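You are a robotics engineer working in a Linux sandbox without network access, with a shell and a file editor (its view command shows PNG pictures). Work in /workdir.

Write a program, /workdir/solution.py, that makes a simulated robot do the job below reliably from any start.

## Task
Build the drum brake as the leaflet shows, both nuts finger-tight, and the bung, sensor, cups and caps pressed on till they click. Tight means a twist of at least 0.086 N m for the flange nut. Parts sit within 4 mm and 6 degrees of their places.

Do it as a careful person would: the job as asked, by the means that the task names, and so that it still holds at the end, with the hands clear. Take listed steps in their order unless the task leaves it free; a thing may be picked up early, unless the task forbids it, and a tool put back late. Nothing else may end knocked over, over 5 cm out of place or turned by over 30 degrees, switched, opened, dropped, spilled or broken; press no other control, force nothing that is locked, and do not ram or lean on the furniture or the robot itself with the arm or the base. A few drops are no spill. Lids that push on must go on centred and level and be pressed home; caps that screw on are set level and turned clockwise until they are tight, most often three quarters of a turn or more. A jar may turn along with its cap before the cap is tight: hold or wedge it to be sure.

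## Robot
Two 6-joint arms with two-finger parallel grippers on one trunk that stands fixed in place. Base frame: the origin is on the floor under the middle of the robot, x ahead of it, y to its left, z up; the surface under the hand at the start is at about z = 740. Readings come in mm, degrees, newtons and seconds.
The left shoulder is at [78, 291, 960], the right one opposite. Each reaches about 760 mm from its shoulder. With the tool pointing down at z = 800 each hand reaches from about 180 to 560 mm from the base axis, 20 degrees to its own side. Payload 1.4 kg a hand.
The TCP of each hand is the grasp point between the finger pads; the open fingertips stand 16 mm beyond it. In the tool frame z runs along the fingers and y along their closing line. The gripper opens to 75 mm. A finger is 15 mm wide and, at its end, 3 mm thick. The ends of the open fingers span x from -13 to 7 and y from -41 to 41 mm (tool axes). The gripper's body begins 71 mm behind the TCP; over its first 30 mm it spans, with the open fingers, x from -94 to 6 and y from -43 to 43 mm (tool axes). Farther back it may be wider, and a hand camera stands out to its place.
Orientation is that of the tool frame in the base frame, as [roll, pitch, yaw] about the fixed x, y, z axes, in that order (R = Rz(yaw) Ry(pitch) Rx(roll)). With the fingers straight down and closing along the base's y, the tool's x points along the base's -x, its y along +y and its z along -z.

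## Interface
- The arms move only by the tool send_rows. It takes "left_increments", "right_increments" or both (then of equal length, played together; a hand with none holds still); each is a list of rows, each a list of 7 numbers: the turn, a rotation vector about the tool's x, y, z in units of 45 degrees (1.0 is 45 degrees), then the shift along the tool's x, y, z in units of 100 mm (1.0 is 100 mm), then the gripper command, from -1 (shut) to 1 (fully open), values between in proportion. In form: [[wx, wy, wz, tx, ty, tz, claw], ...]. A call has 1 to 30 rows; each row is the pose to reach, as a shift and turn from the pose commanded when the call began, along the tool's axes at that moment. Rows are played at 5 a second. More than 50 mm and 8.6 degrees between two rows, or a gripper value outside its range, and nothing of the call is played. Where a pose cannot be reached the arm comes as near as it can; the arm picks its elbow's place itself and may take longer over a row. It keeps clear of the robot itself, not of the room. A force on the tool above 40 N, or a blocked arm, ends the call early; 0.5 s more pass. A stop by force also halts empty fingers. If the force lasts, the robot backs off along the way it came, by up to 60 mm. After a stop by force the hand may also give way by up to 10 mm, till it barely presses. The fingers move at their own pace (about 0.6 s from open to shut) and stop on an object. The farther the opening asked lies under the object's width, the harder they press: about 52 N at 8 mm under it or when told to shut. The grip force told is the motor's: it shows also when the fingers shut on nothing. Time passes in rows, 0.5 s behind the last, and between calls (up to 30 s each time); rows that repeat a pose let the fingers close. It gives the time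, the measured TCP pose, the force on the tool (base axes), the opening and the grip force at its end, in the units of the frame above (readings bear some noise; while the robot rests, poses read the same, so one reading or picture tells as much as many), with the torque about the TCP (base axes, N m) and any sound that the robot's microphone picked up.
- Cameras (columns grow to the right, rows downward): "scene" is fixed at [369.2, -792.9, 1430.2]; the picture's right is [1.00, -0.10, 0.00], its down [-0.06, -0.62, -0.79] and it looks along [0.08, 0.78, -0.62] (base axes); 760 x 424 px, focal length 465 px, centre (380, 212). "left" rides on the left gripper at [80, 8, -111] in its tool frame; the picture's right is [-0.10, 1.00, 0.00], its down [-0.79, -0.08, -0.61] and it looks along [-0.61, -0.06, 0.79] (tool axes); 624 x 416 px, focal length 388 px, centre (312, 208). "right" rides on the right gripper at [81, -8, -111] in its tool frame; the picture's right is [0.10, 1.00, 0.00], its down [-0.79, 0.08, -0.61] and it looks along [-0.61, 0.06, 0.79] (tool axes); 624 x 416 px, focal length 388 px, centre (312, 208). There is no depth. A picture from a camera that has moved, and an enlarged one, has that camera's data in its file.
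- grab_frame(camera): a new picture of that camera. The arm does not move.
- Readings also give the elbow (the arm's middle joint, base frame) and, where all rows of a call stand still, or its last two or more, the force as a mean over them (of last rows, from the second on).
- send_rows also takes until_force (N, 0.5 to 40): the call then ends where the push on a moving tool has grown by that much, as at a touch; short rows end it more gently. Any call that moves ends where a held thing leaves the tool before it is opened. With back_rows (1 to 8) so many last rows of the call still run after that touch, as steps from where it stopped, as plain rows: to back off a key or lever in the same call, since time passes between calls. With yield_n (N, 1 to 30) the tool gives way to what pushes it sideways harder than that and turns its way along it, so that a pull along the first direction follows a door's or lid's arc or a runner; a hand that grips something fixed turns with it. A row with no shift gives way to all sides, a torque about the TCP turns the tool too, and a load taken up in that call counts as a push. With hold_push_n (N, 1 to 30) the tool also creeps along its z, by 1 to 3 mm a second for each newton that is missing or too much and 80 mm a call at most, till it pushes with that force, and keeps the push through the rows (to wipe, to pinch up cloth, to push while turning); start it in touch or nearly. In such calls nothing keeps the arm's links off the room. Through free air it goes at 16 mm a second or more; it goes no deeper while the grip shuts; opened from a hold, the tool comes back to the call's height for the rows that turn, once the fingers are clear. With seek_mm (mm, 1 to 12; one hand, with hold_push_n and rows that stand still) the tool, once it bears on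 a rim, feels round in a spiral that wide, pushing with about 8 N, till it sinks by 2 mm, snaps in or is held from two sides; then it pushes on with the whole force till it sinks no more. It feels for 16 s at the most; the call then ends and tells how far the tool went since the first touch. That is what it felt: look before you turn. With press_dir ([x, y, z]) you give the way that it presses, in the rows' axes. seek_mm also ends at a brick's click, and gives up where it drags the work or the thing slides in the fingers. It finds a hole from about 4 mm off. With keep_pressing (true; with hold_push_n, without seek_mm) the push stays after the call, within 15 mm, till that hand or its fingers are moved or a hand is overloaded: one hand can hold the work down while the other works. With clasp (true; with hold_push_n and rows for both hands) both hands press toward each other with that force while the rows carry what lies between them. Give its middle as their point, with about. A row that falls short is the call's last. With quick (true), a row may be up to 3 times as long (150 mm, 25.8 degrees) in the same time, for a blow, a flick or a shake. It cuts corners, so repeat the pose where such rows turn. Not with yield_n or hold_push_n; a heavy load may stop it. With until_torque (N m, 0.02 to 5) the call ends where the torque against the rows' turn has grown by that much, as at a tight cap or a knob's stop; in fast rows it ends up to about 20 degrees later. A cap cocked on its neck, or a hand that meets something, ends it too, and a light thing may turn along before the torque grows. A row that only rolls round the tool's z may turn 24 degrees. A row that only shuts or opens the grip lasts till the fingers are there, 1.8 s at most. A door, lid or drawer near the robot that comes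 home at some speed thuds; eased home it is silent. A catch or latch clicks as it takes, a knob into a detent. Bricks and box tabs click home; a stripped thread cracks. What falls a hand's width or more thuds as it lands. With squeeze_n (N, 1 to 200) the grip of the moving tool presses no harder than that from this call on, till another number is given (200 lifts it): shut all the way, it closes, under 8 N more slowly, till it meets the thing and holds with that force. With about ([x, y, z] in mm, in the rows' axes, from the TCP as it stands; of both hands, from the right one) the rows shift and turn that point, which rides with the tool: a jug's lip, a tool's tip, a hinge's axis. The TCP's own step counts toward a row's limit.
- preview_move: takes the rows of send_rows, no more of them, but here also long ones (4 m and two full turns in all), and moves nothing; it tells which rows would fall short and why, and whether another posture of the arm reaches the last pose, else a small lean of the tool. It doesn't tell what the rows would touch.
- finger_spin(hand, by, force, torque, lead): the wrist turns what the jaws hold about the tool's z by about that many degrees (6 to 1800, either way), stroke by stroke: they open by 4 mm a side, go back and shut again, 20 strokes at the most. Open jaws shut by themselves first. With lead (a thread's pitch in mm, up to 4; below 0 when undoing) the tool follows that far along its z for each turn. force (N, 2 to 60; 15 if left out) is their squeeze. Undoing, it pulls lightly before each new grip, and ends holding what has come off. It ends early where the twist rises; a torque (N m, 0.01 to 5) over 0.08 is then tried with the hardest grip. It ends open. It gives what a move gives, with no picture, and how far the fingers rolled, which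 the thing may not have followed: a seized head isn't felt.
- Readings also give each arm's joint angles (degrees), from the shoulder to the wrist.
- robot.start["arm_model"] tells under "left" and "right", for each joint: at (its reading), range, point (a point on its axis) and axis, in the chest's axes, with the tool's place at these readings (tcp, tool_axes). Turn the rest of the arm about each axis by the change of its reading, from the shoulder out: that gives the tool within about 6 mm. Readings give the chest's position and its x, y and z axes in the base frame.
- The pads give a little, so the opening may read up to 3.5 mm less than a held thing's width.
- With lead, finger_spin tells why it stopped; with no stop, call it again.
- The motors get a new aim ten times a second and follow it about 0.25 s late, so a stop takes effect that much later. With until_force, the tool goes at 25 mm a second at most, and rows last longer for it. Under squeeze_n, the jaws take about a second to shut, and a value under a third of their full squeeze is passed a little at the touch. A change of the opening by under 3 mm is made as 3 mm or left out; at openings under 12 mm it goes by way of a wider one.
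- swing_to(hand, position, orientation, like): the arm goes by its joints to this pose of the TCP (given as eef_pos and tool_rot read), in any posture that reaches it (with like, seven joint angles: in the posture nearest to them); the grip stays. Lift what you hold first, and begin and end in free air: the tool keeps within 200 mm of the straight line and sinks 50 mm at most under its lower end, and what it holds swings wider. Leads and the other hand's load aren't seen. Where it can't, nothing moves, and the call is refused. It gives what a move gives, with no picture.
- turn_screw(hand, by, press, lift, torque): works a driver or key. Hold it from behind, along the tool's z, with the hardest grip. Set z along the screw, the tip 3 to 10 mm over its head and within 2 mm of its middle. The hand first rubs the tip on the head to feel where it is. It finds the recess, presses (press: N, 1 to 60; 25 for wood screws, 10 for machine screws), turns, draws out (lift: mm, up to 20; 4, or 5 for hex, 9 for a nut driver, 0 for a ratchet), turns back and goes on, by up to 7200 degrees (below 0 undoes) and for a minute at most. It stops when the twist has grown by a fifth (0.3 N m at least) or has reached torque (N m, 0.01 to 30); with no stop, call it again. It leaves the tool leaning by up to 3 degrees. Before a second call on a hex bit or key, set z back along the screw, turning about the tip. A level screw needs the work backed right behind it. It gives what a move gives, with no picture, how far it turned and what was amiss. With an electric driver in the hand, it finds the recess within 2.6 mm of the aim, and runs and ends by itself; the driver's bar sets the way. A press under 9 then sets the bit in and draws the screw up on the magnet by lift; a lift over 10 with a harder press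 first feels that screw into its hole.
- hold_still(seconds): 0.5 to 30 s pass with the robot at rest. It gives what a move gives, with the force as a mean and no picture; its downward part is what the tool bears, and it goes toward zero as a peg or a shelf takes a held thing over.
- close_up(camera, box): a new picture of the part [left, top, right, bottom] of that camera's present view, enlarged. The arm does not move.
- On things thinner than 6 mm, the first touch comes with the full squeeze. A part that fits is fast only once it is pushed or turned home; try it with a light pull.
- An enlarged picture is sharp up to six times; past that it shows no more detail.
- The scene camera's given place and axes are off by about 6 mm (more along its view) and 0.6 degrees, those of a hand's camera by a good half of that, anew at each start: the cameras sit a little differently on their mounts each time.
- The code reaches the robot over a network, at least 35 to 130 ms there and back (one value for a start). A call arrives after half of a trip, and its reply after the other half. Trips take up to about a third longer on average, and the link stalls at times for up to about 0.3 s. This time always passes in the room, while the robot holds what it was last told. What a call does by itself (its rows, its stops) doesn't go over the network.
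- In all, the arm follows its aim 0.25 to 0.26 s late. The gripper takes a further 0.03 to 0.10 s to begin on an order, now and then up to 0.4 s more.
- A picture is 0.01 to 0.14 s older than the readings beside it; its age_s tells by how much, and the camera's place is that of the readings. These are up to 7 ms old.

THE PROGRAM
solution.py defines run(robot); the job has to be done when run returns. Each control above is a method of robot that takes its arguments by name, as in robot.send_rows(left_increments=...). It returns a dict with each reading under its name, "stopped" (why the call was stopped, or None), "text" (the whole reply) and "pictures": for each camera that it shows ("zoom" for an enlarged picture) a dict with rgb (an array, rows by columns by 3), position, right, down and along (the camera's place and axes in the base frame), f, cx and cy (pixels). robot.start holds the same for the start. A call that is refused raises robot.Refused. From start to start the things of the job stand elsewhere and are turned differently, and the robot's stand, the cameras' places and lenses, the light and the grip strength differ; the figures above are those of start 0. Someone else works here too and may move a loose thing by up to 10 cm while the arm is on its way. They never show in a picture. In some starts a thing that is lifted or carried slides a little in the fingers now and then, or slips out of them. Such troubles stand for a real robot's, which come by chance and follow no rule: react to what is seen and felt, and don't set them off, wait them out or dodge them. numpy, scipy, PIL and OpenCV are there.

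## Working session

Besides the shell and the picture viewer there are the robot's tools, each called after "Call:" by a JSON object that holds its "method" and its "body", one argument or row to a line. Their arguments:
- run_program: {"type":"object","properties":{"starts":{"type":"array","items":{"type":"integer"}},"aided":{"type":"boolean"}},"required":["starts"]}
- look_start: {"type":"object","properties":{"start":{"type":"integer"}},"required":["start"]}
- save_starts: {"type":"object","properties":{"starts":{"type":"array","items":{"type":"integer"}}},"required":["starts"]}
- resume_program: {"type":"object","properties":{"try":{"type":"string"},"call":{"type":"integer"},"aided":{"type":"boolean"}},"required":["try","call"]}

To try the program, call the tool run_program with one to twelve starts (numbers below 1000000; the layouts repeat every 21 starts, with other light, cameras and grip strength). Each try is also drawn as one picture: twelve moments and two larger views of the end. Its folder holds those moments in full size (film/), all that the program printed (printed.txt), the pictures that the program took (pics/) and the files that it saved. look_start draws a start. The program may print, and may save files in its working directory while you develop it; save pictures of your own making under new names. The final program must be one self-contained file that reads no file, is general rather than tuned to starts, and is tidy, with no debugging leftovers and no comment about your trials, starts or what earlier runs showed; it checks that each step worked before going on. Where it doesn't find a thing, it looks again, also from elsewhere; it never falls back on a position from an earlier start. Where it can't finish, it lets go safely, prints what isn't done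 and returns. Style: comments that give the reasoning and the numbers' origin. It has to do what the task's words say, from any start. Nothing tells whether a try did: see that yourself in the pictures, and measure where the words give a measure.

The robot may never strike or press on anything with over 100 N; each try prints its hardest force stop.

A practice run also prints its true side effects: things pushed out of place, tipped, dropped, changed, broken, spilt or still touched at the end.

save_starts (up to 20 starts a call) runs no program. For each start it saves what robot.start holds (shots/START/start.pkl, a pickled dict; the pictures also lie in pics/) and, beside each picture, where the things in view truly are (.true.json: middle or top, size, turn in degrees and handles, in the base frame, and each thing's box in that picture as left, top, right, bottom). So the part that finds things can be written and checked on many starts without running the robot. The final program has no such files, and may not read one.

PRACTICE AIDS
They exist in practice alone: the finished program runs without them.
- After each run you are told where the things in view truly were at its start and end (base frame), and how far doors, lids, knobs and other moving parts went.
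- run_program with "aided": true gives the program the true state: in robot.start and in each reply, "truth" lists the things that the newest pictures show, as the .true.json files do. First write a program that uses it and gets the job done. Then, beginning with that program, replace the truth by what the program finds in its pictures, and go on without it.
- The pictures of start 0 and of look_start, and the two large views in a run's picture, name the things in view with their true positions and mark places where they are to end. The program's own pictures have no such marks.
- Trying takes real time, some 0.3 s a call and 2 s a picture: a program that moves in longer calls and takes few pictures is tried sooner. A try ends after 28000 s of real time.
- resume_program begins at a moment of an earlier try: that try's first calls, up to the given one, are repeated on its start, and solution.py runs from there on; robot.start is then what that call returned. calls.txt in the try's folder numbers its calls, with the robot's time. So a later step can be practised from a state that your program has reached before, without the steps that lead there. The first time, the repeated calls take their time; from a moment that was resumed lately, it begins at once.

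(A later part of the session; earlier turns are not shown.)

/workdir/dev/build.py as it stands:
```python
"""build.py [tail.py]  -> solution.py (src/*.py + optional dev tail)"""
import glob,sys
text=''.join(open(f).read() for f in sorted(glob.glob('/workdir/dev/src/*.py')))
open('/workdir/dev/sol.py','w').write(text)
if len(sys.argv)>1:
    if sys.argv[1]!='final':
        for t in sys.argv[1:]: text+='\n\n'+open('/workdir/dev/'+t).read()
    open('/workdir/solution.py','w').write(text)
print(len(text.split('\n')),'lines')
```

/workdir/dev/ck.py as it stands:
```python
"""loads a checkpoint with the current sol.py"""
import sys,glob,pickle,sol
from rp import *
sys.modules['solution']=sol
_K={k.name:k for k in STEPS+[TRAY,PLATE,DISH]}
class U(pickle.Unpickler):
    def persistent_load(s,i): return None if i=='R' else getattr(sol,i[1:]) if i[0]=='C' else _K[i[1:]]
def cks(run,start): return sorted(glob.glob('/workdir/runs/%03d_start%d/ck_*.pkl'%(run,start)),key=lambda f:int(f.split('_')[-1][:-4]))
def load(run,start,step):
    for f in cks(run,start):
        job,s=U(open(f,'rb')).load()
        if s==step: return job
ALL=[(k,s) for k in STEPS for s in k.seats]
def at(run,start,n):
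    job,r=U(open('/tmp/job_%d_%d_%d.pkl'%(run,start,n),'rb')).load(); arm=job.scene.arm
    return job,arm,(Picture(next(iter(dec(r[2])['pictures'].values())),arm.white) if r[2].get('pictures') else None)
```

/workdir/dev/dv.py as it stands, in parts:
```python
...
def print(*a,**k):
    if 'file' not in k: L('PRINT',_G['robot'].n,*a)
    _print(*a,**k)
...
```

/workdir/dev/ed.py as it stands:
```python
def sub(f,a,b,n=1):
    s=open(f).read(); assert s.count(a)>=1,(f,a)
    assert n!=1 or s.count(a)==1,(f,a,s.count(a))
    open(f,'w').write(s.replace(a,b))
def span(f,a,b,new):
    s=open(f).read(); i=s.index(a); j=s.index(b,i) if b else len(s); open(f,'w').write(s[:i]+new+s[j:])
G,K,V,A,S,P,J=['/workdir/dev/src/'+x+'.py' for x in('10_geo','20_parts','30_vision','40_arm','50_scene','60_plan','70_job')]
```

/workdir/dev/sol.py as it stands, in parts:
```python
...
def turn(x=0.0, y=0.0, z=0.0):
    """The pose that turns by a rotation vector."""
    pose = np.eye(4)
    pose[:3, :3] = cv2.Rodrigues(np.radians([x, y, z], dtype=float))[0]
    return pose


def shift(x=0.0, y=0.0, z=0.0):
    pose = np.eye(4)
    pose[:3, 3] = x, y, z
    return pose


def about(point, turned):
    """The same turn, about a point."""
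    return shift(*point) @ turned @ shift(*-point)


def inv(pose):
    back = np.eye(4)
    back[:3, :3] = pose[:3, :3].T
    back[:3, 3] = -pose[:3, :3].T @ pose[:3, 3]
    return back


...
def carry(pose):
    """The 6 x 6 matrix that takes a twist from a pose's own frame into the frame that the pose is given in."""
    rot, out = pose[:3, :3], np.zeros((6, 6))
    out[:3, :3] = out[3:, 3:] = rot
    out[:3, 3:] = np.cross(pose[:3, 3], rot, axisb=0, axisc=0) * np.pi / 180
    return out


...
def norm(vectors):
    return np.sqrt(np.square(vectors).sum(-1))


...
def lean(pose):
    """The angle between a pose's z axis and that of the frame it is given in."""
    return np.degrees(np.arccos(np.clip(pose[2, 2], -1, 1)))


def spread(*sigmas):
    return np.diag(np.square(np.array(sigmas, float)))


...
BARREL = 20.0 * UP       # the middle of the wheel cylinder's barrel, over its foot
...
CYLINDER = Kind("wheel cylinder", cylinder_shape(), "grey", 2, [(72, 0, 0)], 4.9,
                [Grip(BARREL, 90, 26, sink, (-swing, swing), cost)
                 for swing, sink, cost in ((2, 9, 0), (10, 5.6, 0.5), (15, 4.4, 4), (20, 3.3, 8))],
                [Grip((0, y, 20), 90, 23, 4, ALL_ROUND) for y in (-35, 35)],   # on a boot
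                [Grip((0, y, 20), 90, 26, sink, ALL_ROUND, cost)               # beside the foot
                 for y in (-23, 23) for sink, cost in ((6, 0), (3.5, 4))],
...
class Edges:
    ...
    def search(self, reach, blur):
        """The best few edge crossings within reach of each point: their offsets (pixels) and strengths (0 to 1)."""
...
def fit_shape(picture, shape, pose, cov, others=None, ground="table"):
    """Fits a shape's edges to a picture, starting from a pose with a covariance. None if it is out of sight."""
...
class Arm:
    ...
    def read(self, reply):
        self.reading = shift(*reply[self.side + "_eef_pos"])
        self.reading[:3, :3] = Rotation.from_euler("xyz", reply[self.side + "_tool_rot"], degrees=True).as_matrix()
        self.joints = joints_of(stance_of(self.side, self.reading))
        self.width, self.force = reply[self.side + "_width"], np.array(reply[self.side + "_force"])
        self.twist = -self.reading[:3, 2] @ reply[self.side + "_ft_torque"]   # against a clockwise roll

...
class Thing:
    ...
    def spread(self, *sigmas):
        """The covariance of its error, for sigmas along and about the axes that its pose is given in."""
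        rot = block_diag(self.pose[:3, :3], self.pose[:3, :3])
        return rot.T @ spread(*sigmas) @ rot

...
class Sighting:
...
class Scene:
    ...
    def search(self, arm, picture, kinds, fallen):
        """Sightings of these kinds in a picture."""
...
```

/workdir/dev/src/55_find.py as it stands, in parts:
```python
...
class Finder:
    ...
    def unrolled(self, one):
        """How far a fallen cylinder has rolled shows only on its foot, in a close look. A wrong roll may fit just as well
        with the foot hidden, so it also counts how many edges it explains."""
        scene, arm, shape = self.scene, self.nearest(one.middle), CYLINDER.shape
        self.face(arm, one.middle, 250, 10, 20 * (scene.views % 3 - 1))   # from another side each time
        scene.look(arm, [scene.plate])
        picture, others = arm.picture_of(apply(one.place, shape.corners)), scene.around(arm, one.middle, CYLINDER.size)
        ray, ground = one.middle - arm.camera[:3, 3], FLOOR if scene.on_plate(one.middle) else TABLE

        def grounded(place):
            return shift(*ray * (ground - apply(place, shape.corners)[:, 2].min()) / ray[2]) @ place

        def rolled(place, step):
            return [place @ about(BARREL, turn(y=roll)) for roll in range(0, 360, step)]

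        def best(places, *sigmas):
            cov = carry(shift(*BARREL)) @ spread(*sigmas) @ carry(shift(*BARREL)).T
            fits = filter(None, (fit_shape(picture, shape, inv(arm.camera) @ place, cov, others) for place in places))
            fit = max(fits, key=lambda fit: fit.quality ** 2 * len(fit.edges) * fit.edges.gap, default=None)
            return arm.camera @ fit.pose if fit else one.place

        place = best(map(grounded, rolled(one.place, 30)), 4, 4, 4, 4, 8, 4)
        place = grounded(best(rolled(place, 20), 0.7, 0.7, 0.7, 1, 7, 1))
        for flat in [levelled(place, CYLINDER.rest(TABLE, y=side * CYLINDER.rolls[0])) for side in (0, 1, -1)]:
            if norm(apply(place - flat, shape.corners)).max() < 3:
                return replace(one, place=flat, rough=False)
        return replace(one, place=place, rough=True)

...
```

Call:
{"method": "run_program", "body": {
  "starts": [21,33,35,44,50,57,38,48],
  "aided": true
}}

```text
start 21: the program ran to its end; ended at 504 s after 191 calls; force stops 0; side effects: none; picture: runs/048_start21/film.png
truly, at the start (base frame, mm): wheel cylinder middle [451.0, 302.0, 757.0], turned -94.0 degrees; anchor block middle [400.0, 244.0, 749.0], turned -72.0 degrees; anchor cover plate middle [550.0, 367.0, 754.0], turned -84.0 degrees; leading brake shoe middle [563.0, 177.0, 756.0], turned -100.0 degrees; green hold-down spring middle [507.0, -227.0, 747.0], turned -55.0 degrees; trailing brake shoe middle [519.0, -86.0, 756.0], turned -95.0 degrees; green hold-down spring middle [577.0, -246.0, 747.0], turned -95.0 degrees; handbrake lever middle [698.0, 383.0, 760.0], turned 6.0 degrees; adjuster pawl middle [664.0, 382.0, 760.0], turned 6.0 degrees; adjuster strut middle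 [602.0, 373.0, 757.0], turned -84.0 degrees; red return spring middle [637.0, -271.0, 746.0], turned -89.0 degrees; blue return spring middle [574.0, -323.0, 746.0], turned -124.0 degrees; spring cup middle [412.0, -256.0, 744.0], turned -56.0 degrees; teal pivot cap middle [354.0, -161.0, 745.0], turned -127.0 degrees; flange nut middle [423.0, 93.0, 746.0], turned -60.0 degrees; spring cup middle [425.0, -362.0, 744.0], turned -115.0 degrees
truly, at the end (base frame, mm): wheel cylinder middle [607.0, 40.0, 785.0], turned 90.0 degrees; anchor block middle [400.0, 244.0, 749.0], turned -72.0 degrees; anchor cover plate middle [550.0, 367.0, 754.0], turned -84.0 degrees; leading brake shoe middle [566.0, 169.0, 756.0], turned -95.0 degrees; green hold-down spring middle [507.0, -227.0, 747.0], turned -55.0 degrees; trailing brake shoe middle [519.0, -86.0, 756.0], turned -95.0 degrees; handbrake lever middle [698.0, 383.0, 760.0], turned 6.0 degrees; adjuster pawl middle [664.0, 382.0, 760.0], turned 6.0 degrees; adjuster strut middle [602.0, 373.0, 757.0], turned -84.0 degrees; red return spring middle [637.0, -271.0, 746.0], turned -89.0 degrees; blue return spring middle [574.0, -323.0, 746.0], turned -124.0 degrees; spring cup middle [412.0, -256.0, 744.0], turned -56.0 degrees; teal pivot cap middle [354.0, -161.0, 745.0], turned -127.0 degrees; spring cup middle [425.0, -362.0, 744.0], turned -115.0 degrees; teal pivot cap middle [390.0, -108.0, 745.0], turned -93.0 degrees; flange nut middle [371.0, -25.0, 746.0], turned -87.0 degrees
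wheel cylinder: it isn't where it was seen
wheel cylinder: it has slipped out of the fingers
wheel cylinder: it has slipped out of the fingers
The brake is built.

start 33: the program ran to its end; ended at 536 s after 189 calls; force stops 0; side effects: none; picture: runs/048_start33/film.png
truly, at the start (base frame, mm): wheel cylinder middle [415.0, 132.0, 757.0], turned -67.0 degrees; anchor block middle [342.0, 242.0, 749.0], turned -58.0 degrees; anchor cover plate middle [588.0, 392.0, 754.0], turned -90.0 degrees; leading brake shoe middle [511.0, 244.0, 756.0], turned -91.0 degrees; green hold-down spring middle [457.0, -279.0, 747.0], turned -75.0 degrees; trailing brake shoe middle [570.0, -134.0, 756.0], turned -58.0 degrees; green hold-down spring middle [497.0, -313.0, 747.0], turned -115.0 degrees; handbrake lever middle [737.0, 392.0, 760.0], turned 0.0 degrees; adjuster pawl middle [703.0, 394.0, 760.0], turned 0.0 degrees; adjuster strut middle [640.0, 392.0, 757.0], turned -90.0 degrees; red return spring middle [637.0, -296.0, 746.0], turned -77.0 degrees; blue return spring middle [573.0, -296.0, 746.0], turned -104.0 degrees; spring cup middle [368.0, -240.0, 744.0], turned -100.0 degrees; teal pivot cap middle [426.0, -133.0, 745.0], turned -91.0 degrees; flange nut middle [406.0, 54.0, 746.0], turned -85.0 degrees; spring cup middle [570.0, -384.0, 744.0], turned -95.0 degrees
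truly, at the end (base frame, mm): wheel cylinder middle [607.0, 40.0, 785.0], turned 90.0 degrees; anchor block middle [342.0, 242.0, 749.0], turned -58.0 degrees; leading brake shoe middle [511.0, 244.0, 756.0], turned -91.0 degrees; green hold-down spring middle [457.0, -279.0, 747.0], turned -75.0 degrees; trailing brake shoe middle [570.0, -134.0, 756.0], turned -58.0 degrees; green hold-down spring middle [497.0, -313.0, 747.0], turned -115.0 degrees; handbrake lever middle [737.0, 392.0, 760.0], turned 0.0 degrees; red return spring middle [637.0, -296.0, 746.0], turned -77.0 degrees; blue return spring middle [573.0, -296.0, 746.0], turned -104.0 degrees; spring cup middle [368.0, -240.0, 744.0], turned -100.0 degrees; teal pivot cap middle [426.0, -133.0, 745.0], turned -91.0 degrees; spring cup middle [570.0, -384.0, 744.0], turned -95.0 degrees; teal pivot cap middle [359.0, -100.0, 745.0], turned -82.0 degrees; flange nut middle [344.0, 110.0, 746.0], turned -103.0 degrees; wheel speed sensor middle [400.0, -43.0, 757.0], turned -52.0 degrees; yellow inspection bung middle [456.0, 399.0, 748.0], turned -103.0 degrees
wheel cylinder: it has slipped out of the fingers
wheel cylinder: it has slipped out of the fingers
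The brake is built.

start 35: the program ran to its end; ended at 518 s after 189 calls; force stops 0; side effects: none; picture: runs/048_start35/film.png
truly, at the start (base frame, mm): wheel cylinder middle [407.0, 170.0, 757.0], turned -105.0 degrees; anchor block middle [357.0, 337.0, 749.0], turned -127.0 degrees; anchor cover plate middle [450.0, 384.0, 754.0], turned -78.0 degrees; leading brake shoe middle [560.0, 181.0, 756.0], turned -117.0 degrees; green hold-down spring middle [466.0, -185.0, 747.0], turned -97.0 degrees; trailing brake shoe middle [527.0, -114.0, 756.0], turned -84.0 degrees; green hold-down spring middle [593.0, -356.0, 747.0], turned -115.0 degrees; handbrake lever middle [596.0, 415.0, 760.0], turned 12.0 degrees; adjuster pawl middle [562.0, 410.0, 760.0], turned 12.0 degrees; adjuster strut middle [501.0, 394.0, 757.0], turned -78.0 degrees; red return spring middle [652.0, -297.0, 746.0], turned -106.0 degrees; spring cup middle [381.0, -267.0, 744.0], turned -85.0 degrees; teal pivot cap middle [324.0, -104.0, 745.0], turned -103.0 degrees; flange nut middle [424.0, 94.0, 746.0], turned -113.0 degrees; spring cup middle [331.0, -257.0, 744.0], turned -118.0 degrees; flange nut middle [385.0, -67.0, 746.0], turned -58.0 degrees
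truly, at the end (base frame, mm): wheel cylinder middle [607.0, 40.0, 785.0], turned -90.0 degrees; anchor block middle [357.0, 337.0, 749.0], turned -127.0 degrees; anchor cover plate middle [450.0, 384.0, 754.0], turned -78.0 degrees; leading brake shoe middle [563.0, 182.0, 756.0], turned -118.0 degrees; green hold-down spring middle [466.0, -185.0, 747.0], turned -97.0 degrees; trailing brake shoe middle [527.0, -114.0, 756.0], turned -84.0 degrees; handbrake lever middle [596.0, 415.0, 760.0], turned 12.0 degrees; adjuster pawl middle [562.0, 410.0, 760.0], turned 12.0 degrees; adjuster strut middle [501.0, 394.0, 757.0], turned -78.0 degrees; red return spring middle [652.0, -297.0, 746.0], turned -106.0 degrees; blue return spring middle [585.0, -230.0, 746.0], turned -66.0 degrees; spring cup middle [381.0, -267.0, 744.0], turned -85.0 degrees; teal pivot cap middle [324.0, -104.0, 745.0], turned -103.0 degrees; flange nut middle [424.0, 94.0, 746.0], turned -113.0 degrees; spring cup middle [331.0, -257.0, 744.0], turned -118.0 degrees; teal pivot cap middle [503.0, -284.0, 745.0], turned -108.0 degrees
wheel cylinder: it has slipped out of the fingers
wheel cylinder: it has slipped out of the fingers
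The brake is built.

start 44: the program ran to its end; ended at 505 s after 177 calls; force stops 0; side effects: none; picture: runs/048_start44/film.png
truly, at the start (base frame, mm): wheel cylinder middle [340.0, 223.0, 757.0], turned -111.0 degrees; anchor block middle [413.0, 352.0, 749.0], turned -61.0 degrees; anchor cover plate middle [565.0, 380.0, 754.0], turned -71.0 degrees; leading brake shoe middle [534.0, 201.0, 756.0], turned -110.0 degrees; green hold-down spring middle [429.0, -129.0, 747.0], turned -71.0 degrees; trailing brake shoe middle [553.0, -117.0, 756.0], turned -119.0 degrees; green hold-down spring middle [391.0, -278.0, 747.0], turned -100.0 degrees; handbrake lever middle [705.0, 429.0, 760.0], turned 19.0 degrees; adjuster pawl middle [673.0, 420.0, 760.0], turned 19.0 degrees; adjuster strut middle [614.0, 397.0, 757.0], turned -71.0 degrees; red return spring middle [650.0, -323.0, 746.0], turned -62.0 degrees; blue return spring middle [567.0, -264.0, 746.0], turned -83.0 degrees; spring cup middle [418.0, -215.0, 744.0], turned -88.0 degrees; teal pivot cap middle [364.0, -69.0, 745.0], turned -99.0 degrees; flange nut middle [316.0, 4.0, 746.0], turned -82.0 degrees; spring cup middle [464.0, -324.0, 744.0], turned -59.0 degrees
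truly, at the end (base frame, mm): wheel cylinder middle [607.0, 40.0, 785.0], turned -90.0 degrees; anchor block middle [413.0, 352.0, 749.0], turned -61.0 degrees; anchor cover plate middle [565.0, 380.0, 754.0], turned -71.0 degrees; leading brake shoe middle [530.0, 205.0, 756.0], turned -120.0 degrees; green hold-down spring middle [429.0, -129.0, 747.0], turned -71.0 degrees; trailing brake shoe middle [553.0, -117.0, 756.0], turned -119.0 degrees; green hold-down spring middle [391.0, -278.0, 747.0], turned -100.0 degrees; handbrake lever middle [705.0, 429.0, 760.0], turned 19.0 degrees; adjuster pawl middle [673.0, 420.0, 760.0], turned 19.0 degrees; adjuster strut middle [614.0, 397.0, 757.0], turned -71.0 degrees; red return spring middle [650.0, -323.0, 746.0], turned -62.0 degrees; spring cup middle [418.0, -215.0, 744.0], turned -88.0 degrees; teal pivot cap middle [364.0, -69.0, 745.0], turned -99.0 degrees; flange nut middle [316.0, 4.0, 746.0], turned -82.0 degrees; spring cup middle [464.0, -324.0, 744.0], turned -59.0 degrees; teal pivot cap middle [371.0, -134.0, 745.0], turned -101.0 degrees
wheel cylinder: it has slipped out of the fingers
wheel cylinder: something is in the fingers' way
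wheel cylinder: it has slipped out of the fingers
The brake is built.

start 50: the program ran to its end; ended at 512 s after 189 calls; force stops 0; side effects: none; picture: runs/048_start50/film.png
truly, at the start (base frame, mm): wheel cylinder middle [399.0, 202.0, 757.0], turned -119.0 degrees; anchor block middle [323.0, 289.0, 749.0], turned -83.0 degrees; anchor cover plate middle [449.0, 381.0, 754.0], turned -70.0 degrees; leading brake shoe middle [539.0, 240.0, 756.0], turned -99.0 degrees; green hold-down spring middle [621.0, -256.0, 747.0], turned -124.0 degrees; trailing brake shoe middle [580.0, -145.0, 756.0], turned -75.0 degrees; green hold-down spring middle [443.0, -195.0, 747.0], turned -73.0 degrees; handbrake lever middle [589.0, 431.0, 760.0], turned 20.0 degrees; adjuster pawl middle [557.0, 422.0, 760.0], turned 20.0 degrees; adjuster strut middle [498.0, 398.0, 757.0], turned -70.0 degrees; red return spring middle [728.0, -234.0, 746.0], turned -92.0 degrees; blue return spring middle [560.0, -343.0, 746.0], turned -111.0 degrees; spring cup middle [445.0, -264.0, 744.0], turned -77.0 degrees; teal pivot cap middle [446.0, -158.0, 745.0], turned -93.0 degrees; flange nut middle [340.0, 117.0, 746.0], turned -84.0 degrees; spring cup middle [430.0, -314.0, 744.0], turned -109.0 degrees
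truly, at the end (base frame, mm): wheel cylinder middle [607.0, 40.0, 785.0], turned 90.0 degrees; anchor block middle [323.0, 289.0, 749.0], turned -83.0 degrees; anchor cover plate middle [449.0, 381.0, 754.0], turned -70.0 degrees; leading brake shoe middle [539.0, 240.0, 756.0], turned -99.0 degrees; green hold-down spring middle [621.0, -256.0, 747.0], turned -124.0 degrees; trailing brake shoe middle [580.0, -145.0, 756.0], turned -75.0 degrees; green hold-down spring middle [443.0, -195.0, 747.0], turned -73.0 degrees; handbrake lever middle [589.0, 431.0, 760.0], turned 20.0 degrees; adjuster pawl middle [557.0, 422.0, 760.0], turned 20.0 degrees; adjuster strut middle [498.0, 398.0, 757.0], turned -70.0 degrees; red return spring middle [728.0, -234.0, 746.0], turned -92.0 degrees; blue return spring middle [560.0, -343.0, 746.0], turned -111.0 degrees; spring cup middle [445.0, -264.0, 744.0], turned -77.0 degrees; teal pivot cap middle [446.0, -158.0, 745.0], turned -93.0 degrees; flange nut middle [340.0, 117.0, 746.0], turned -84.0 degrees; spring cup middle [430.0, -314.0, 744.0], turned -109.0 degrees
wheel cylinder: it has slipped out of the fingers
wheel cylinder: it has slipped out of the fingers
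The brake is built.

start 57: the program ran to its end; ended at 772 s after 201 calls; force stops 0; side effects: db cylinder on the floor; picture: runs/048_start57/film.png
truly, at the start (base frame, mm): wheel cylinder middle [344.0, 224.0, 757.0], turned -55.0 degrees; anchor block middle [350.0, 362.0, 749.0], turned -62.0 degrees; anchor cover plate middle [521.0, 427.0, 754.0], turned -115.0 degrees; leading brake shoe middle [546.0, 231.0, 756.0], turned -96.0 degrees; green hold-down spring middle [503.0, -204.0, 747.0], turned -66.0 degrees; trailing brake shoe middle [520.0, -95.0, 756.0], turned -79.0 degrees; green hold-down spring middle [644.0, -320.0, 747.0], turned -102.0 degrees; handbrake lever middle [657.0, 364.0, 760.0], turned -25.0 degrees; adjuster pawl middle [627.0, 380.0, 760.0], turned -25.0 degrees; adjuster strut middle [569.0, 405.0, 757.0], turned -115.0 degrees; red return spring middle [657.0, -223.0, 746.0], turned -93.0 degrees; blue return spring middle [570.0, -282.0, 746.0], turned -117.0 degrees; spring cup middle [333.0, -156.0, 744.0], turned -87.0 degrees; teal pivot cap middle [327.0, -105.0, 745.0], turned -71.0 degrees; flange nut middle [379.0, 1.0, 746.0], turned -121.0 degrees; spring cup middle [453.0, -234.0, 744.0], turned -71.0 degrees
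truly, at the end (base frame, mm): anchor block middle [350.0, 362.0, 749.0], turned -62.0 degrees; anchor cover plate middle [521.0, 427.0, 754.0], turned -115.0 degrees; leading brake shoe middle [546.0, 231.0, 756.0], turned -96.0 degrees; green hold-down spring middle [503.0, -204.0, 747.0], turned -66.0 degrees; trailing brake shoe middle [520.0, -95.0, 756.0], turned -79.0 degrees; green hold-down spring middle [644.0, -320.0, 747.0], turned -102.0 degrees; handbrake lever middle [657.0, 364.0, 760.0], turned -25.0 degrees; adjuster pawl middle [627.0, 380.0, 760.0], turned -25.0 degrees; adjuster strut middle [569.0, 405.0, 757.0], turned -115.0 degrees; red return spring middle [657.0, -223.0, 746.0], turned -93.0 degrees; blue return spring middle [570.0, -282.0, 746.0], turned -117.0 degrees; spring cup middle [333.0, -156.0, 744.0], turned -87.0 degrees; teal pivot cap middle [327.0, -105.0, 745.0], turned -71.0 degrees; flange nut middle [423.0, 2.0, 746.0], turned -129.0 degrees; spring cup middle [453.0, -234.0, 744.0], turned -71.0 degrees; teal pivot cap middle [361.0, -195.0, 745.0], turned -55.0 degrees
wheel cylinder: it has slipped out of the fingers
wheel cylinder: it has slipped out of the fingers
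Stopped: the wheel cylinder couldn't be fitted.
Not fitted: wheel cylinder.

start 38: the program ran to its end; ended at 559 s after 221 calls; force stops 0; side effects: none; picture: runs/048_start38/film.png
truly, at the start (base frame, mm): wheel cylinder middle [364.0, 201.0, 757.0], turned -110.0 degrees; anchor block middle [385.0, 323.0, 749.0], turned -106.0 degrees; anchor cover plate middle [468.0, 358.0, 754.0], turned -89.0 degrees; leading brake shoe middle [554.0, 208.0, 756.0], turned -108.0 degrees; green hold-down spring middle [465.0, -296.0, 747.0], turned -122.0 degrees; trailing brake shoe middle [522.0, -125.0, 756.0], turned -85.0 degrees; green hold-down spring middle [618.0, -294.0, 747.0], turned -72.0 degrees; handbrake lever middle [616.0, 361.0, 760.0], turned 1.0 degrees; adjuster pawl middle [583.0, 363.0, 760.0], turned 1.0 degrees; adjuster strut middle [520.0, 359.0, 757.0], turned -89.0 degrees; red return spring middle [690.0, -290.0, 746.0], turned -101.0 degrees; blue return spring middle [553.0, -301.0, 746.0], turned -97.0 degrees; spring cup middle [480.0, -210.0, 744.0], turned -77.0 degrees; teal pivot cap middle [336.0, -67.0, 745.0], turned -111.0 degrees; flange nut middle [386.0, 118.0, 746.0], turned -96.0 degrees; spring cup middle [414.0, -252.0, 744.0], turned -65.0 degrees
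truly, at the end (base frame, mm): wheel cylinder middle [607.0, 40.0, 785.0], turned 90.0 degrees; anchor block middle [385.0, 323.0, 749.0], turned -106.0 degrees; anchor cover plate middle [468.0, 358.0, 754.0], turned -89.0 degrees; leading brake shoe middle [563.0, 213.0, 756.0], turned -114.0 degrees; green hold-down spring middle [465.0, -296.0, 747.0], turned -122.0 degrees; trailing brake shoe middle [522.0, -125.0, 756.0], turned -85.0 degrees; handbrake lever middle [616.0, 361.0, 760.0], turned 1.0 degrees; adjuster pawl middle [583.0, 363.0, 760.0], turned 1.0 degrees; adjuster strut middle [520.0, 359.0, 757.0], turned -89.0 degrees; blue return spring middle [553.0, -301.0, 746.0], turned -97.0 degrees; spring cup middle [480.0, -210.0, 744.0], turned -77.0 degrees; teal pivot cap middle [336.0, -67.0, 745.0], turned -111.0 degrees; spring cup middle [414.0, -252.0, 744.0], turned -65.0 degrees; teal pivot cap middle [357.0, -101.0, 745.0], turned -111.0 degrees; flange nut middle [320.0, -3.0, 746.0], turned -85.0 degrees; wheel speed sensor middle [397.0, 97.0, 750.0], turned -97.0 degrees
wheel cylinder: it has slipped out of the fingers
wheel cylinder: it has slipped out of the fingers
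The brake is built.

start 48: the program ran to its end; ended at 419 s after 147 calls; force stops 0; side effects: none; picture: runs/048_start48/film.png
truly, at the start (base frame, mm): wheel cylinder middle [344.0, 263.0, 757.0], turned -89.0 degrees; anchor block middle [433.0, 227.0, 749.0], turned -75.0 degrees; anchor cover plate middle [428.0, 400.0, 754.0], turned -90.0 degrees; leading brake shoe middle [574.0, 260.0, 756.0], turned -95.0 degrees; green hold-down spring middle [520.0, -290.0, 747.0], turned -80.0 degrees; trailing brake shoe middle [499.0, -157.0, 756.0], turned -93.0 degrees; green hold-down spring middle [393.0, -350.0, 747.0], turned -116.0 degrees; handbrake lever middle [577.0, 402.0, 760.0], turned 0.0 degrees; adjuster pawl middle [543.0, 404.0, 760.0], turned 0.0 degrees; adjuster strut middle [480.0, 401.0, 757.0], turned -90.0 degrees; red return spring middle [697.0, -306.0, 746.0], turned -123.0 degrees; blue return spring middle [655.0, -175.0, 746.0], turned -82.0 degrees; spring cup middle [384.0, -259.0, 744.0], turned -111.0 degrees; teal pivot cap middle [337.0, -154.0, 745.0], turned -104.0 degrees; flange nut middle [323.0, 121.0, 746.0], turned -108.0 degrees; spring cup middle [443.0, -330.0, 744.0], turned -119.0 degrees
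truly, at the end (base frame, mm): wheel cylinder middle [607.0, 40.0, 785.0], turned 90.0 degrees; anchor block middle [450.0, 254.0, 749.0], turned -26.0 degrees; anchor cover plate middle [428.0, 400.0, 754.0], turned -90.0 degrees; leading brake shoe middle [579.0, 264.0, 756.0], turned -101.0 degrees; trailing brake shoe middle [499.0, -157.0, 756.0], turned -93.0 degrees; green hold-down spring middle [393.0, -350.0, 747.0], turned -116.0 degrees; handbrake lever middle [577.0, 402.0, 760.0], turned 0.0 degrees; adjuster pawl middle [543.0, 404.0, 760.0], turned 0.0 degrees; adjuster strut middle [480.0, 401.0, 757.0], turned -90.0 degrees; red return spring middle [697.0, -306.0, 746.0], turned -123.0 degrees; blue return spring middle [655.0, -175.0, 746.0], turned -82.0 degrees; spring cup middle [384.0, -259.0, 744.0], turned -111.0 degrees; teal pivot cap middle [337.0, -154.0, 745.0], turned -104.0 degrees; spring cup middle [443.0, -330.0, 744.0], turned -119.0 degrees; yellow inspection bung middle [329.0, 420.0, 748.0], turned -113.0 degrees; ribbed parts rest middle [510.0, 401.0, 746.0], turned -90.0 degrees
wheel cylinder: it has slipped out of the fingers
wheel cylinder: it has slipped out of the fingers
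The brake is built.
```

```bash
cd /workdir/dev; for s in 21 33 35 44 50 57 38 48; do echo "######## $s"; grep -E "=====|plan|PRINT|CONFIRM|DROP|CLOSER|TRUTH|WAY OUT|Error" ../runs/048_start$s/log.txt | sed -e 's/  */ /g' -e 's/wheel cylinder//' -e 's/(array.*//' | sed -n '/===== 3/,$p' | cut -c1-120 | tr '\n' '|' | sed -e 's/|CLOSER/\n  CLOSER/g' -e 's/|plan/\n  plan/g'; echo; done
```

```text
######## 21
===== 3 
  plan  [453.0 297.7 740.0] 175 0 left cost 5.1 lean 22 w26 in 0 out 0 |PRINT 59 : it isn't where it was seen|CONFIRM  True [482.0 239.6 756.8] 174 0| TRUTH  [481.0, 244.0, 757.0] -95.0 0
  plan  [482.0 239.6 740.0] 174 0 left cost 5.3 lean 22 w26 in 0 out 0 |DROP  8 17|PRINT 77 : it has slipped out of the fingers
  CLOSER  [463.7 253.5 752.5] 87 0.68 -> [464.6 252.2 753.5] 88 False|CONFIRM  True [465.4 252.4 753.3] 136 88| TRUTH  [464.0, 257.0, 753.0] -128.0 88
  plan  [478.6 242.0 752.8] 136 88 NONE None |WAY OUT  ('left cost 3.2 to', array([314.3, 40.0, 744.0]), 'lean 20 sink 6.0')| TRUTH after release [324.0, 43.0, 757.0] 91.0 0
  CLOSER  [320.6 40.9 756.8] 0 0.64 -> [324.2 40.5 760.5] 27 True|CONFIRM  True [324.5 38.7 758.9] 1 30| TRUTH  [324.0, 43.0, 757.0] 91.0 0
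  plan  [333.0 38.5 744.4] 1 30 left cost 5.4 lean 4 w26 in 0 out 0 | TRUTH after release [340.0, 114.0, 757.0] -173.0 0
  plan  [338.5 112.2 740.1] -84 0 left cost 3.8 lean 19 w26 in 0 out 0 |DROP  7 19|PRINT 143 : it has slipped out of the fingers
  CLOSER  [391.4 84.1 756.8] 0 0.44 -> [391.1 84.0 759.1] 14 True|CONFIRM  True [393.1 82.7 756.8] 52 7| TRUTH  [393.0, 85.0, 757.0] -38.0 0
  plan  [391.9 81.0 740.1] 52 7 left cost 5.7 lean 8 w26 in 0 out 8 | TRUTH after release [337.0, 124.0, 757.0] -1.0 0
  plan  [337.2 120.7 740.1] -91 0 left cost 4.1 lean 19 w26 in 0 out 0 | TRUTH after release [607.0, 40.0, 785.0] 90.0 0|===== True [array([-0.7, -0.0, -0.4, 0.6, 1.2, -0.1])]|PRINT 191 The brake is built.|
######## 33
===== 3 
  plan  [415.5 128.1 740.0] 24 0 left cost 4.7 lean 4 w26 in 0 out 0 | TRUTH after release [339.0, 4.0, 757.0] 0.0 0
  plan  [340.2 -0.3 740.1] -90 0 left cost 3.2 lean 16 w26 in 0 out 0 |DROP  13 22|PRINT 104 : it has slipped out of the fingers
  CLOSER  [350.5 29.6 753.5] 86 0.62 -> [351.5 29.3 753.5] 88 False|CONFIRM  True [351.9 28.4 753.6] 99 88| TRUTH  [351.0, 33.0, 753.0] 13.0 88
  plan  [355.9 12.0 753.1] 99 88 NONE None |WAY OUT  ('left cost 2.9 to', array([335.9, 4.1, 744.0]), 'lean 20 sink 6.0')| TRUTH after release [341.0, 2.0, 757.0] -127.0 0
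  CLOSER  [341.5 -3.1 756.8] 0 0.57 -> [341.2 -3.1 756.8] 0 False|CONFIRM  True [343.0 -3.2 756.9] 144 0| TRUTH  [341.0, 2.0, 757.0] -127.0 0
  plan  [342.9 -3.2 740.1] 144 0 left cost 3.0 lean 19 w26 in 0 out 0 |DROP  21 39|PRINT 153 : it has slipped out of the fingers
  CLOSER  [354.1 82.8 756.8] 0 0.53 -> [354.5 81.0 756.8] 0 False|CONFIRM  True [354.6 80.7 756.8] 83 0| TRUTH  [355.0, 86.0, 757.0] -7.0 0
  plan  [354.6 80.7 740.0] 83 0 left cost 3.3 lean 16 w26 in 0 out 0 | TRUTH after release [607.0, 40.0, 785.0] 90.0 0|===== True [array([-0.4, 0.3, -0.2, 0.3, 1.0, -0.0])]|PRINT 189 The brake is built.|
######## 35
===== 3 
  plan  [409.6 166.7 740.0] 164 0 left cost 4.2 lean 19 w26 in 0 out 0 |DROP  3 14|PRINT 66 : it has slipped out of the fingers
  CLOSER  [450.2 172.0 756.8] 0 0.43 -> [455.1 170.3 753.5] 88 False|CONFIRM  True [455.1 169.7 753.4] 174 88| TRUTH  [456.0, 174.0, 753.0] -98.0 88
  plan  [471.8 167.6 752.9] 174 88 NONE None |WAY OUT  ('left cost 7.4 to', array([335.9, 84.1, 744.0]), 'lean 20 sink 3.5')| TRUTH after release [337.0, 89.0, 757.0] 45.0 0
  CLOSER  [335.8 86.2 756.8] 0 0.55 -> [336.6 84.4 760.1] 22 True|CONFIRM  True [337.9 83.5 758.8] 135 26| TRUTH  [337.0, 89.0, 757.0] 45.0 0
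  plan  [343.0 78.2 743.7] 135 26 left cost 5.1 lean 0 w26 in 0 out 0 | TRUTH after release [340.0, 138.0, 757.0] -4.0 0
  plan  [339.0 131.0 740.2] -95 0 left cost 3.5 lean 19 w26 in 0 out 0 |DROP  16 20|PRINT 130 : it has slipped out of the fingers
  CLOSER  [520.4 33.9 782.7] 31 0.54 -> [519.8 33.8 783.6] 81 True|CONFIRM  True [518.8 35.6 785.7] -60 81| TRUTH  [520.0, 42.0, 786.0] 43.0 83
  plan  [507.5 47.7 783.0] -60 81 right cost 8.9 lean 57 w26 in 0 out 0 | TRUTH after release [373.0, 104.0, 757.0] 89.0 0
  plan  [368.1 100.0 739.9] -1 0 left cost 3.8 lean 19 w26 in 0 out 0 | TRUTH after release [607.0, 40.0, 785.0] -90.0 0|===== True [array([ 0.1, 0.1, -0.4, 0.7, -0.1, -0.1])]|PRINT 189 The brake is built.|
######## 44
===== 3 
  plan  [342.0 216.7 740.0] 159 0 left cost 3.1 lean 19 w26 in 0 out 0 |DROP  11 17|PRINT 65 : it has slipped out of the fingers
  CLOSER  [438.9 154.1 752.8] 86 0.64 -> [433.4 157.8 760.5] 27 True|CONFIRM  True [438.8 154.4 750.5] 110 16| TRUTH  [439.0, 160.0, 753.0] -160.0 88
  plan  [440.5 150.1 734.3] 110 16 left cost 4.5 lean 11 w26 in 0 out 0 |PRINT 84 : something is in the fingers' way
  CLOSER  [436.0 156.4 756.8] 0 0.58 -> [439.0 152.5 753.5] 88 False|CONFIRM  True [439.7 151.3 753.5] 105 88| TRUTH  [439.0, 159.0, 753.0] -160.0 88
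  plan  [445.6 135.5 752.9] 105 88 NONE None |WAY OUT  ('left cost 6.5 to', array([360.0, 134.3, 744.0]), 'lean 20 sink 6.0')| TRUTH after release [366.0, 147.0, 757.0] 174.0 0
  CLOSER  [364.3 141.3 758.4] 11 0.74 -> [366.3 140.2 756.8] 0 False|CONFIRM  True [367.1 141.3 756.8] 84 0| TRUTH  [366.0, 147.0, 757.0] 174.0 0
  plan  [367.1 141.3 740.0] 84 0 left cost 2.7 lean 19 w26 in 0 out 0 |DROP  13 21|PRINT 130 : it has slipped out of the fingers
  CLOSER  [438.7 148.3 756.8] 0 0.72 -> [438.9 148.2 760.0] 22 True|CONFIRM  True [441.2 148.4 758.4] 170 25| TRUTH  [439.0, 155.0, 757.0] 80.0 0
  plan  [448.2 147.3 743.2] 170 25 left cost 4.3 lean 0 w26 in 0 out 0 | TRUTH after release [350.0, 160.0, 757.0] 133.0 0
  plan  [352.0 155.0 740.1] 43 0 left cost 2.7 lean 19 w26 in 0 out 0 | TRUTH after release [607.0, 40.0, 785.0] -90.0 0|===== True [array([-0.7, -0.2, -0.3, 0.7, 1.5, -0.1])]|PRINT 177 The brake is built.|
######## 50
===== 3 
  plan  [398.4 200.2 740.0] 151 0 left cost 3.2 lean 19 w26 in 0 out 0 |DROP  7 17|PRINT 61 : it has slipped out of the fingers
  CLOSER  [403.8 197.7 756.8] 0 0.91 -> [403.7 197.1 760.1] 23 True|CONFIRM  True [405.9 196.3 758.0] 142 27| TRUTH  [405.0, 199.0, 757.0] -128.0 0
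  plan  [412.1 191.7 743.1] 142 27 left cost 4.7 lean 4 w26 in 0 out 0 | TRUTH after release [333.0, 5.0, 757.0] 82.0 0
  plan  [328.9 0.9 740.1] -8 0 left cost 3.1 lean 16 w26 in 0 out 0 |DROP  28 36|PRINT 98 : it has slipped out of the fingers
  CLOSER  [486.1 -26.5 782.9] 151 0.58 -> [483.3 -26.0 781.6] 87 True|CONFIRM  True [483.5 -25.9 780.9] -2 86| TRUTH  [485.0, -23.0, 781.0] -87.0 88
  plan  [466.7 -26.8 779.9] -2 86 NONE None |WAY OUT  ('right cost 8.6 to', array([314.3, 0.0, 744.0]), 'lean 20 sink 6.0')| TRUTH after release [325.0, -1.0, 757.0] -72.0 0
  CLOSER  [324.0 -3.1 756.8] 0 0.65 -> [324.8 -2.8 760.5] 28 True|CONFIRM  True [325.6 0.2 757.9] 18 25| TRUTH  [325.0, -1.0, 757.0] -72.0 0
  plan  [332.3 2.7 742.7] 18 25 left cost 4.7 lean 0 w26 in 0 out 0 | TRUTH after release [310.0, -1.0, 757.0] -88.0 0
  plan  [311.8 0.7 740.1] 2 0 left cost 2.9 lean 19 w26 in 0 out 0 | TRUTH after release [607.0, 40.0, 785.0] 90.0 0|===== True [array([-0.4, -0.1, -0.4, 0.6, 0.9, 0.0])]|PRINT 189 The brake is built.|
######## 57
===== 3 
  plan  [346.1 222.8 740.0] 34 0 left cost 2.9 lean 19 w26 in 0 out 0 |DROP  13 29|PRINT 67 : it has slipped out of the fingers
  CLOSER  [357.7 128.2 753.4] 87 0.79 -> [359.2 127.4 753.5] 88 False|CONFIRM  True [359.5 126.8 753.6] -16 88| TRUTH  [357.0, 130.0, 753.0] 78.0 88
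  plan  [343.1 130.2 753.0] -16 88 NONE None |WAY OUT  ('left cost 3.3 to', array([314.3, 0.0, 744.0]), 'lean 20 sink 6.0')| TRUTH after release [319.0, 2.0, 757.0] 100.0 0
  CLOSER  [318.2 1.0 756.8] 0 0.62 -> [316.4 1.0 760.7] 31 True|CONFIRM  True [318.3 -1.3 758.1] 9 27| TRUTH  [319.0, 2.0, 757.0] 100.0 0
  plan  [310.7 -2.8 743.2] 9 27 left cost 4.5 lean 4 w26 in 0 out 0 | TRUTH after release [330.0, 3.0, 757.0] 93.0 0
  plan  [326.9 1.1 740.0] 2 0 left cost 2.9 lean 16 w26 in 0 out 0 |DROP  13 34|PRINT 132 : it has slipped out of the fingers
  CLOSER  [ 547.2 -122.0 756.8] 0 0.39 -> [ 546.4 -115.5 758.1] 7 True|CONFIRM  False [ 546.4 -115.5 758.1] 111 7| TRUTH trailing brake shoe [520.0, -95.0, 756.0] -79.0 0|===== False []|PRINT 200 Stopped: the  couldn't be fitted.|PRINT 201 Not fitted: .|
######## 38
===== 3 
  plan  [366.1 197.3 740.0] 160 0 left cost 4.0 lean 19 w26 in 0 out 0 |DROP  8 16|PRINT 69 : it has slipped out of the fingers
  CLOSER  [463.4 170.0 756.8] 0 0.65 -> [462.4 169.7 757.9] 5 True|CONFIRM  True [463.7 168.9 758.0] 91 1| TRUTH  [463.0, 173.0, 757.0] -179.0 0
  plan  [463.9 169.1 741.3] 91 1 left cost 5.3 lean 8 w26 in 0 out 0 | TRUTH after release [379.0, 184.0, 757.0] 180.0 0
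  plan  [380.2 180.1 740.1] 90 0 left cost 3.8 lean 19 w26 in 0 out 0 |DROP  16 21|PRINT 108 : it has slipped out of the fingers
  CLOSER  [563.8 99.4 785.1] 144 0.60 -> [563.9 100.8 781.7] 86 True|CONFIRM  True [564.2 100.5 781.0] 69 90| TRUTH  [565.0, 105.0, 781.0] -152.0 88
  plan  [556.4 115.4 781.1] 69 90 NONE None |WAY OUT  ('right cost 9.0 to', array([314.3, 100.0, 744.0]), 'lean 20 sink 6.0')| TRUTH after release [321.0, 104.0, 757.0] -75.0 0
  CLOSER  [319.2 100.7 756.8] 0 0.70 -> [319.7 101.0 758.9] 12 True|CONFIRM  True [320.4 99.6 757.5] 14 13| TRUTH  [321.0, 104.0, 757.0] -75.0 0
  plan  [324.3 100.4 741.2] 14 13 left cost 3.6 lean 19 w26 in 0 out 0 | TRUTH after release [606.0, 40.0, 787.0] 90.0 16|CONFIRM  True [604.3 36.7 786.9] -0 2| TRUTH  [606.0, 40.0, 787.0] 90.0 16
  plan  [604.8 36.7 770.1] -0 2 left cost 5.9 lean 26 w26 in 0 out 0 | TRUTH after release [321.0, 104.0, 757.0] -90.0 0
  plan  [317.8 101.6 740.2] -0 0 left cost 3.6 lean 19 w26 in 0 out 0 | TRUTH after release [607.0, 40.0, 785.0] 90.0 0|===== True [array([-0.4, -0.1, -0.5, 0.6, 1.2, -0.1])]|PRINT 221 The brake is built.|
######## 48
===== 3 
  plan  [342.3 262.6 740.0] 1 0 left cost 3.4 lean 19 w26 in 0 out 0 |DROP  15 34|PRINT 68 : it has slipped out of the fingers
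  CLOSER  [495.7 199.2 756.8] 0 0.43 -> [497.3 197.2 756.8] 0 False|CONFIRM  True [497.1 197.3 757.0] 11 0| TRUTH  [498.0, 196.0, 757.0] -79.0 0
  plan  [497.1 197.3 740.2] 11 0 left cost 4.4 lean 22 w26 in 0 out 0 |DROP  3 15|PRINT 88 : it has slipped out of the fingers
  CLOSER  [551.5 203.5 752.7] 86 0.79 -> [550.4 203.6 753.5] 88 False|CONFIRM  True [550.4 203.5 753.2] 76 88| TRUTH  [552.0, 202.0, 753.0] -10.0 88
  plan  [547.5 187.0 752.6] 76 88 NONE None |WAY OUT  ('left cost 3.9 to', array([335.9, 4.1, 744.0]), 'lean 20 sink 6.0')| TRUTH after release [348.0, -6.0, 757.0] -135.0 0
  CLOSER  [345.1 -4.3 756.8] 0 0.73 -> [345.4 -4.4 756.8] 0 False|CONFIRM  True [346.4 -4.8 757.0] 135 0| TRUTH  [348.0, -6.0, 757.0] -135.0 0
  plan  [346.4 -4.8 740.2] 135 0 left cost 3.5 lean 19 w26 in 0 out 0 | TRUTH after release [607.0, 40.0, 785.0] 90.0 0|===== True [array([-0.7, 0.2, -0.5, 0.7, 1.4, -0.0])]|PRINT 147 The brake is built.|
```

```bash
cd /workdir/dev; for s in 21 35 44 50 57 38; do echo "$s $(awk '/ travel /{n=$1} /^CLOSER/{printf "%d ", n+2}' ../runs/048_start$s/log.txt)"; done | tee /tmp/list.txt; grep -A3 "DROP" ../runs/048_start57/log.txt | cut -c1-140; (head -3 /tmp/list.txt | while read l; do python3 rs.py 48 $l >/dev/null 2>&1; done) & (tail -3 /tmp/list.txt | sed -e 's/^57 \([0-9]*\) \([0-9]*\).*/57 \1 \2/' | while read l; do python3 rs.py 48 $l > /dev/null 2>&1; done); wait; ls /tmp/job_48_* | wc -l
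```

```text
21 84 109 148 
35 71 97 135 
44 72 89 115 135 
50 66 103 132 
57 72 96 152 
38 74 113 141 
DROP wheel cylinder 13 29
65  send l [428.1 131.9 864.1] r29 tw-0.05 f[-0.7  0.8  1.0] w32.2
66  send l [427.9 131.5 863.7] r30 tw-0.01 f[ 0.9 -0.1 -0.4] w39.2
PRINT 67 wheel cylinder: it has slipped out of the fingers
--
DROP wheel cylinder 13 34
130  send l [372.4   7.3 860.3] r18 tw-0.02 f[ 2.5 -3.6  0.2] w33.0 TEXT heard: thud, thud
131  send l [373.3   6.1 863.0] r18 tw-0.02 f[-1.7  1.3  0.2] w40.0
PRINT 132 wheel cylinder: it has slipped out of the fingers
18
```

```bash
cd /workdir/dev; python3 - <<'E'
from ed import *
F='/workdir/dev/src/55_find.py'
span(F,"        def rolled(place, step):","        for flat in [levelled",'''        def rolled(place):
            """It doesn't stay at a small roll, but falls back on its foot."""
            upright = place @ about(BARREL, turn(y=np.degrees(np.arctan2(place[2, 0], place[2, 2]))))
            return [upright @ about(BARREL, turn(y=roll)) for roll in (0, *range(68, 293, 20))]

        def best(places, *sigmas):
            cov = carry(shift(*BARREL)) @ spread(*sigmas) @ carry(shift(*BARREL)).T
            fits = filter(None, (fit_shape(picture, shape, inv(arm.camera) @ place, cov, others) for place in places))
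            fit = max(fits, key=lambda fit: fit.quality ** 2 * len(fit.edges) * fit.edges.gap, default=None)
            return arm.camera @ fit.pose if fit else one.place

        place = best(map(grounded, rolled(one.place)), 4, 4, 4, 4, 4, 4)
        place = grounded(best(rolled(place), 0.7, 0.7, 0.7, 1, 4, 1))
''')
E
python3 build.py; cat > h3.py <<'E'
from ck import *
import sys,os,re
CASES=[(47,21,69,(526,292,753),88),(47,21,114,(499,-17,781),88),(47,21,140,(343,35,753),88),(47,21,200,(340,16,753),88),(47,33,101,(385,87,753),88),(47,33,118,(388,90,753),88),(47,33,137,(395,74,753),88),
 (47,50,84,(463,92,787),126),(47,50,102,(465,95,787),119),(47,50,122,(465,92,785),83),(47,35,94,(439,121,755),124),(46,57,168,(452,231,753),88),(46,57,170,(452,231,753),88),
 (47,21,73,(526,292,753),88),(47,33,103,(385,87,753),88),(47,50,86,(463,92,787),126)]
for l in open('/tmp/list.txt'):
    s,*ns=map(int,l.split()); t=open('/workdir/runs/048_start%d/log.txt'%s).read()
    for n,m in zip(ns,re.findall(r'CLOSER.*?TRUTH wheel cylinder (\[.*?\]) \S+ (\d+)',t,re.S)):
        if os.path.exists('/tmp/job_48_%d_%d.pkl'%(s,n)): CASES.append((48,s,n,np.array(eval(m[0]))-(0,3,0),int(m[1])))
kind=CYLINDER
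for run,st,n,c,tilt in CASES[int(sys.argv[1])::2]:
    job,arm,pic=at(run,st,n); sc=job.scene; c=np.array(c,float)
    sc.things=[t for t in sc.things if t.kind is not CYLINDER]
    fn='/tmp/one_%d_%d.pkl'%(st,n) if run<48 else '/tmp/one_48_%d_%d.pkl'%(st,n)
    if not os.path.exists(fn):
        ss=[s for s in sc.search(arm,pic,[CYLINDER],True) if norm(s.middle-c)<14]
        pickle.dump(ss and max(ss,key=lambda s:s.score).place.tolist(),open(fn,'wb'))
    place=np.array(pickle.load(open(fn,'rb')))
    if not len(place): print(run,st,n,'none'); continue
    f=job.finder; f.face=lambda *a:1; f.nearest=lambda *a:arm; sc.look=lambda *a:1; arm.picture_of=lambda *a:pic
    r=f.unrolled(Sighting(kind,place,1,0,True))
    print(run,st,'%3d'%n,'true %3d'%tilt,'from %3.0f'%lean(place),'got %3.0f'%lean(r.place),' *'[int(abs(lean(r.place)-tilt)>10)],'rough' if r.rough else 'flat ',(r.middle-c).round())
E
python3 h3.py 0 > /tmp/a0.txt & python3 h3.py 1; wait; cat /tmp/a0.txt
```

```text
2243 lines
47 21 114 true  88 from   4 got  86   rough [-2.  1.  1.]
47 21 200 true  88 from   0 got  88   flat  [-2.  1.  0.]
47 33 118 true  88 from   0 got  88   flat  [ 1. -2.  0.]
47 50  84 true 126 from   6 got 126   rough [ 0. -0.  0.]
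47 50 122 true  83 from   5 got  82   rough [ 1.  1. -0.]
46 57 168 true  88 from   0 got  88   flat  [ 4. -3.  0.]
47 21  73 true  88 from  81 got  88   flat  [ 1. -2.  0.]
47 50  86 true 126 from  13 got 128   rough [-0.  1.  0.]
48 21 109 true   0 from   0 got   0   flat  [ 0. -0. -0.]
48 35 71 none
48 35 135 none
48 44  89 true  88 from  87 got  88   flat  [-0. -4.  0.]
48 44 135 true   0 from   0 got   0   flat  [ 0. -4. -0.]
48 50 103 true  88 from  87 got  87   rough [-2.  0.  1.]
48 57  72 true  88 from  88 got  88   flat  [2. 0. 0.]
48 38  74 true   0 from   0 got   0   flat  [ 0.  0. -0.]
48 38 141 true   0 from   0 got   0   flat  [-2. -1. -0.]
47 21  69 true  88 from   0 got  88   flat  [ 1. -2.  0.]
47 21 140 true  88 from   0 got  88   flat  [-4. -1.  0.]
47 33 101 true  88 from   0 got  88   flat  [ 3. -3.  0.]
47 33 137 true  88 from   0 got  88   flat  [ 2. -4.  0.]
47 50 102 true 119 from   6 got 118   rough [-0.  0. -0.]
47 35  94 true 124 from 119 got 122   rough [ 3. -0.  0.]
46 57 170 true  88 from   0 got  88   flat  [ 4. -2.  0.]
47 33 103 true  88 from   0 got  88   flat  [ 2. -4.  0.]
48 21  84 true  88 from  90 got  88   flat  [ 1. -2.  0.]
48 21 148 true   0 from   0 got   0   flat  [-0.  2. -0.]
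48 35  97 true   0 from   0 got   0   flat  [ 0. -1. -0.]
48 44  72 true  88 from  89 got  88   flat  [ 0. -3.  0.]
48 44 115 true   0 from   0 got   0   flat  [ 0. -4. -0.]
48 50  66 true   0 from   0 got   0   flat  [-1.  1. -0.]
48 50 132 true   0 from   0 got   0   flat  [ 0.  1. -0.]
48 57  96 true   0 from   0 got   0   flat  [ 0.  1. -0.]
48 38 113 true  88 from  86 got  86   rough [-1. -1.  1.]
```

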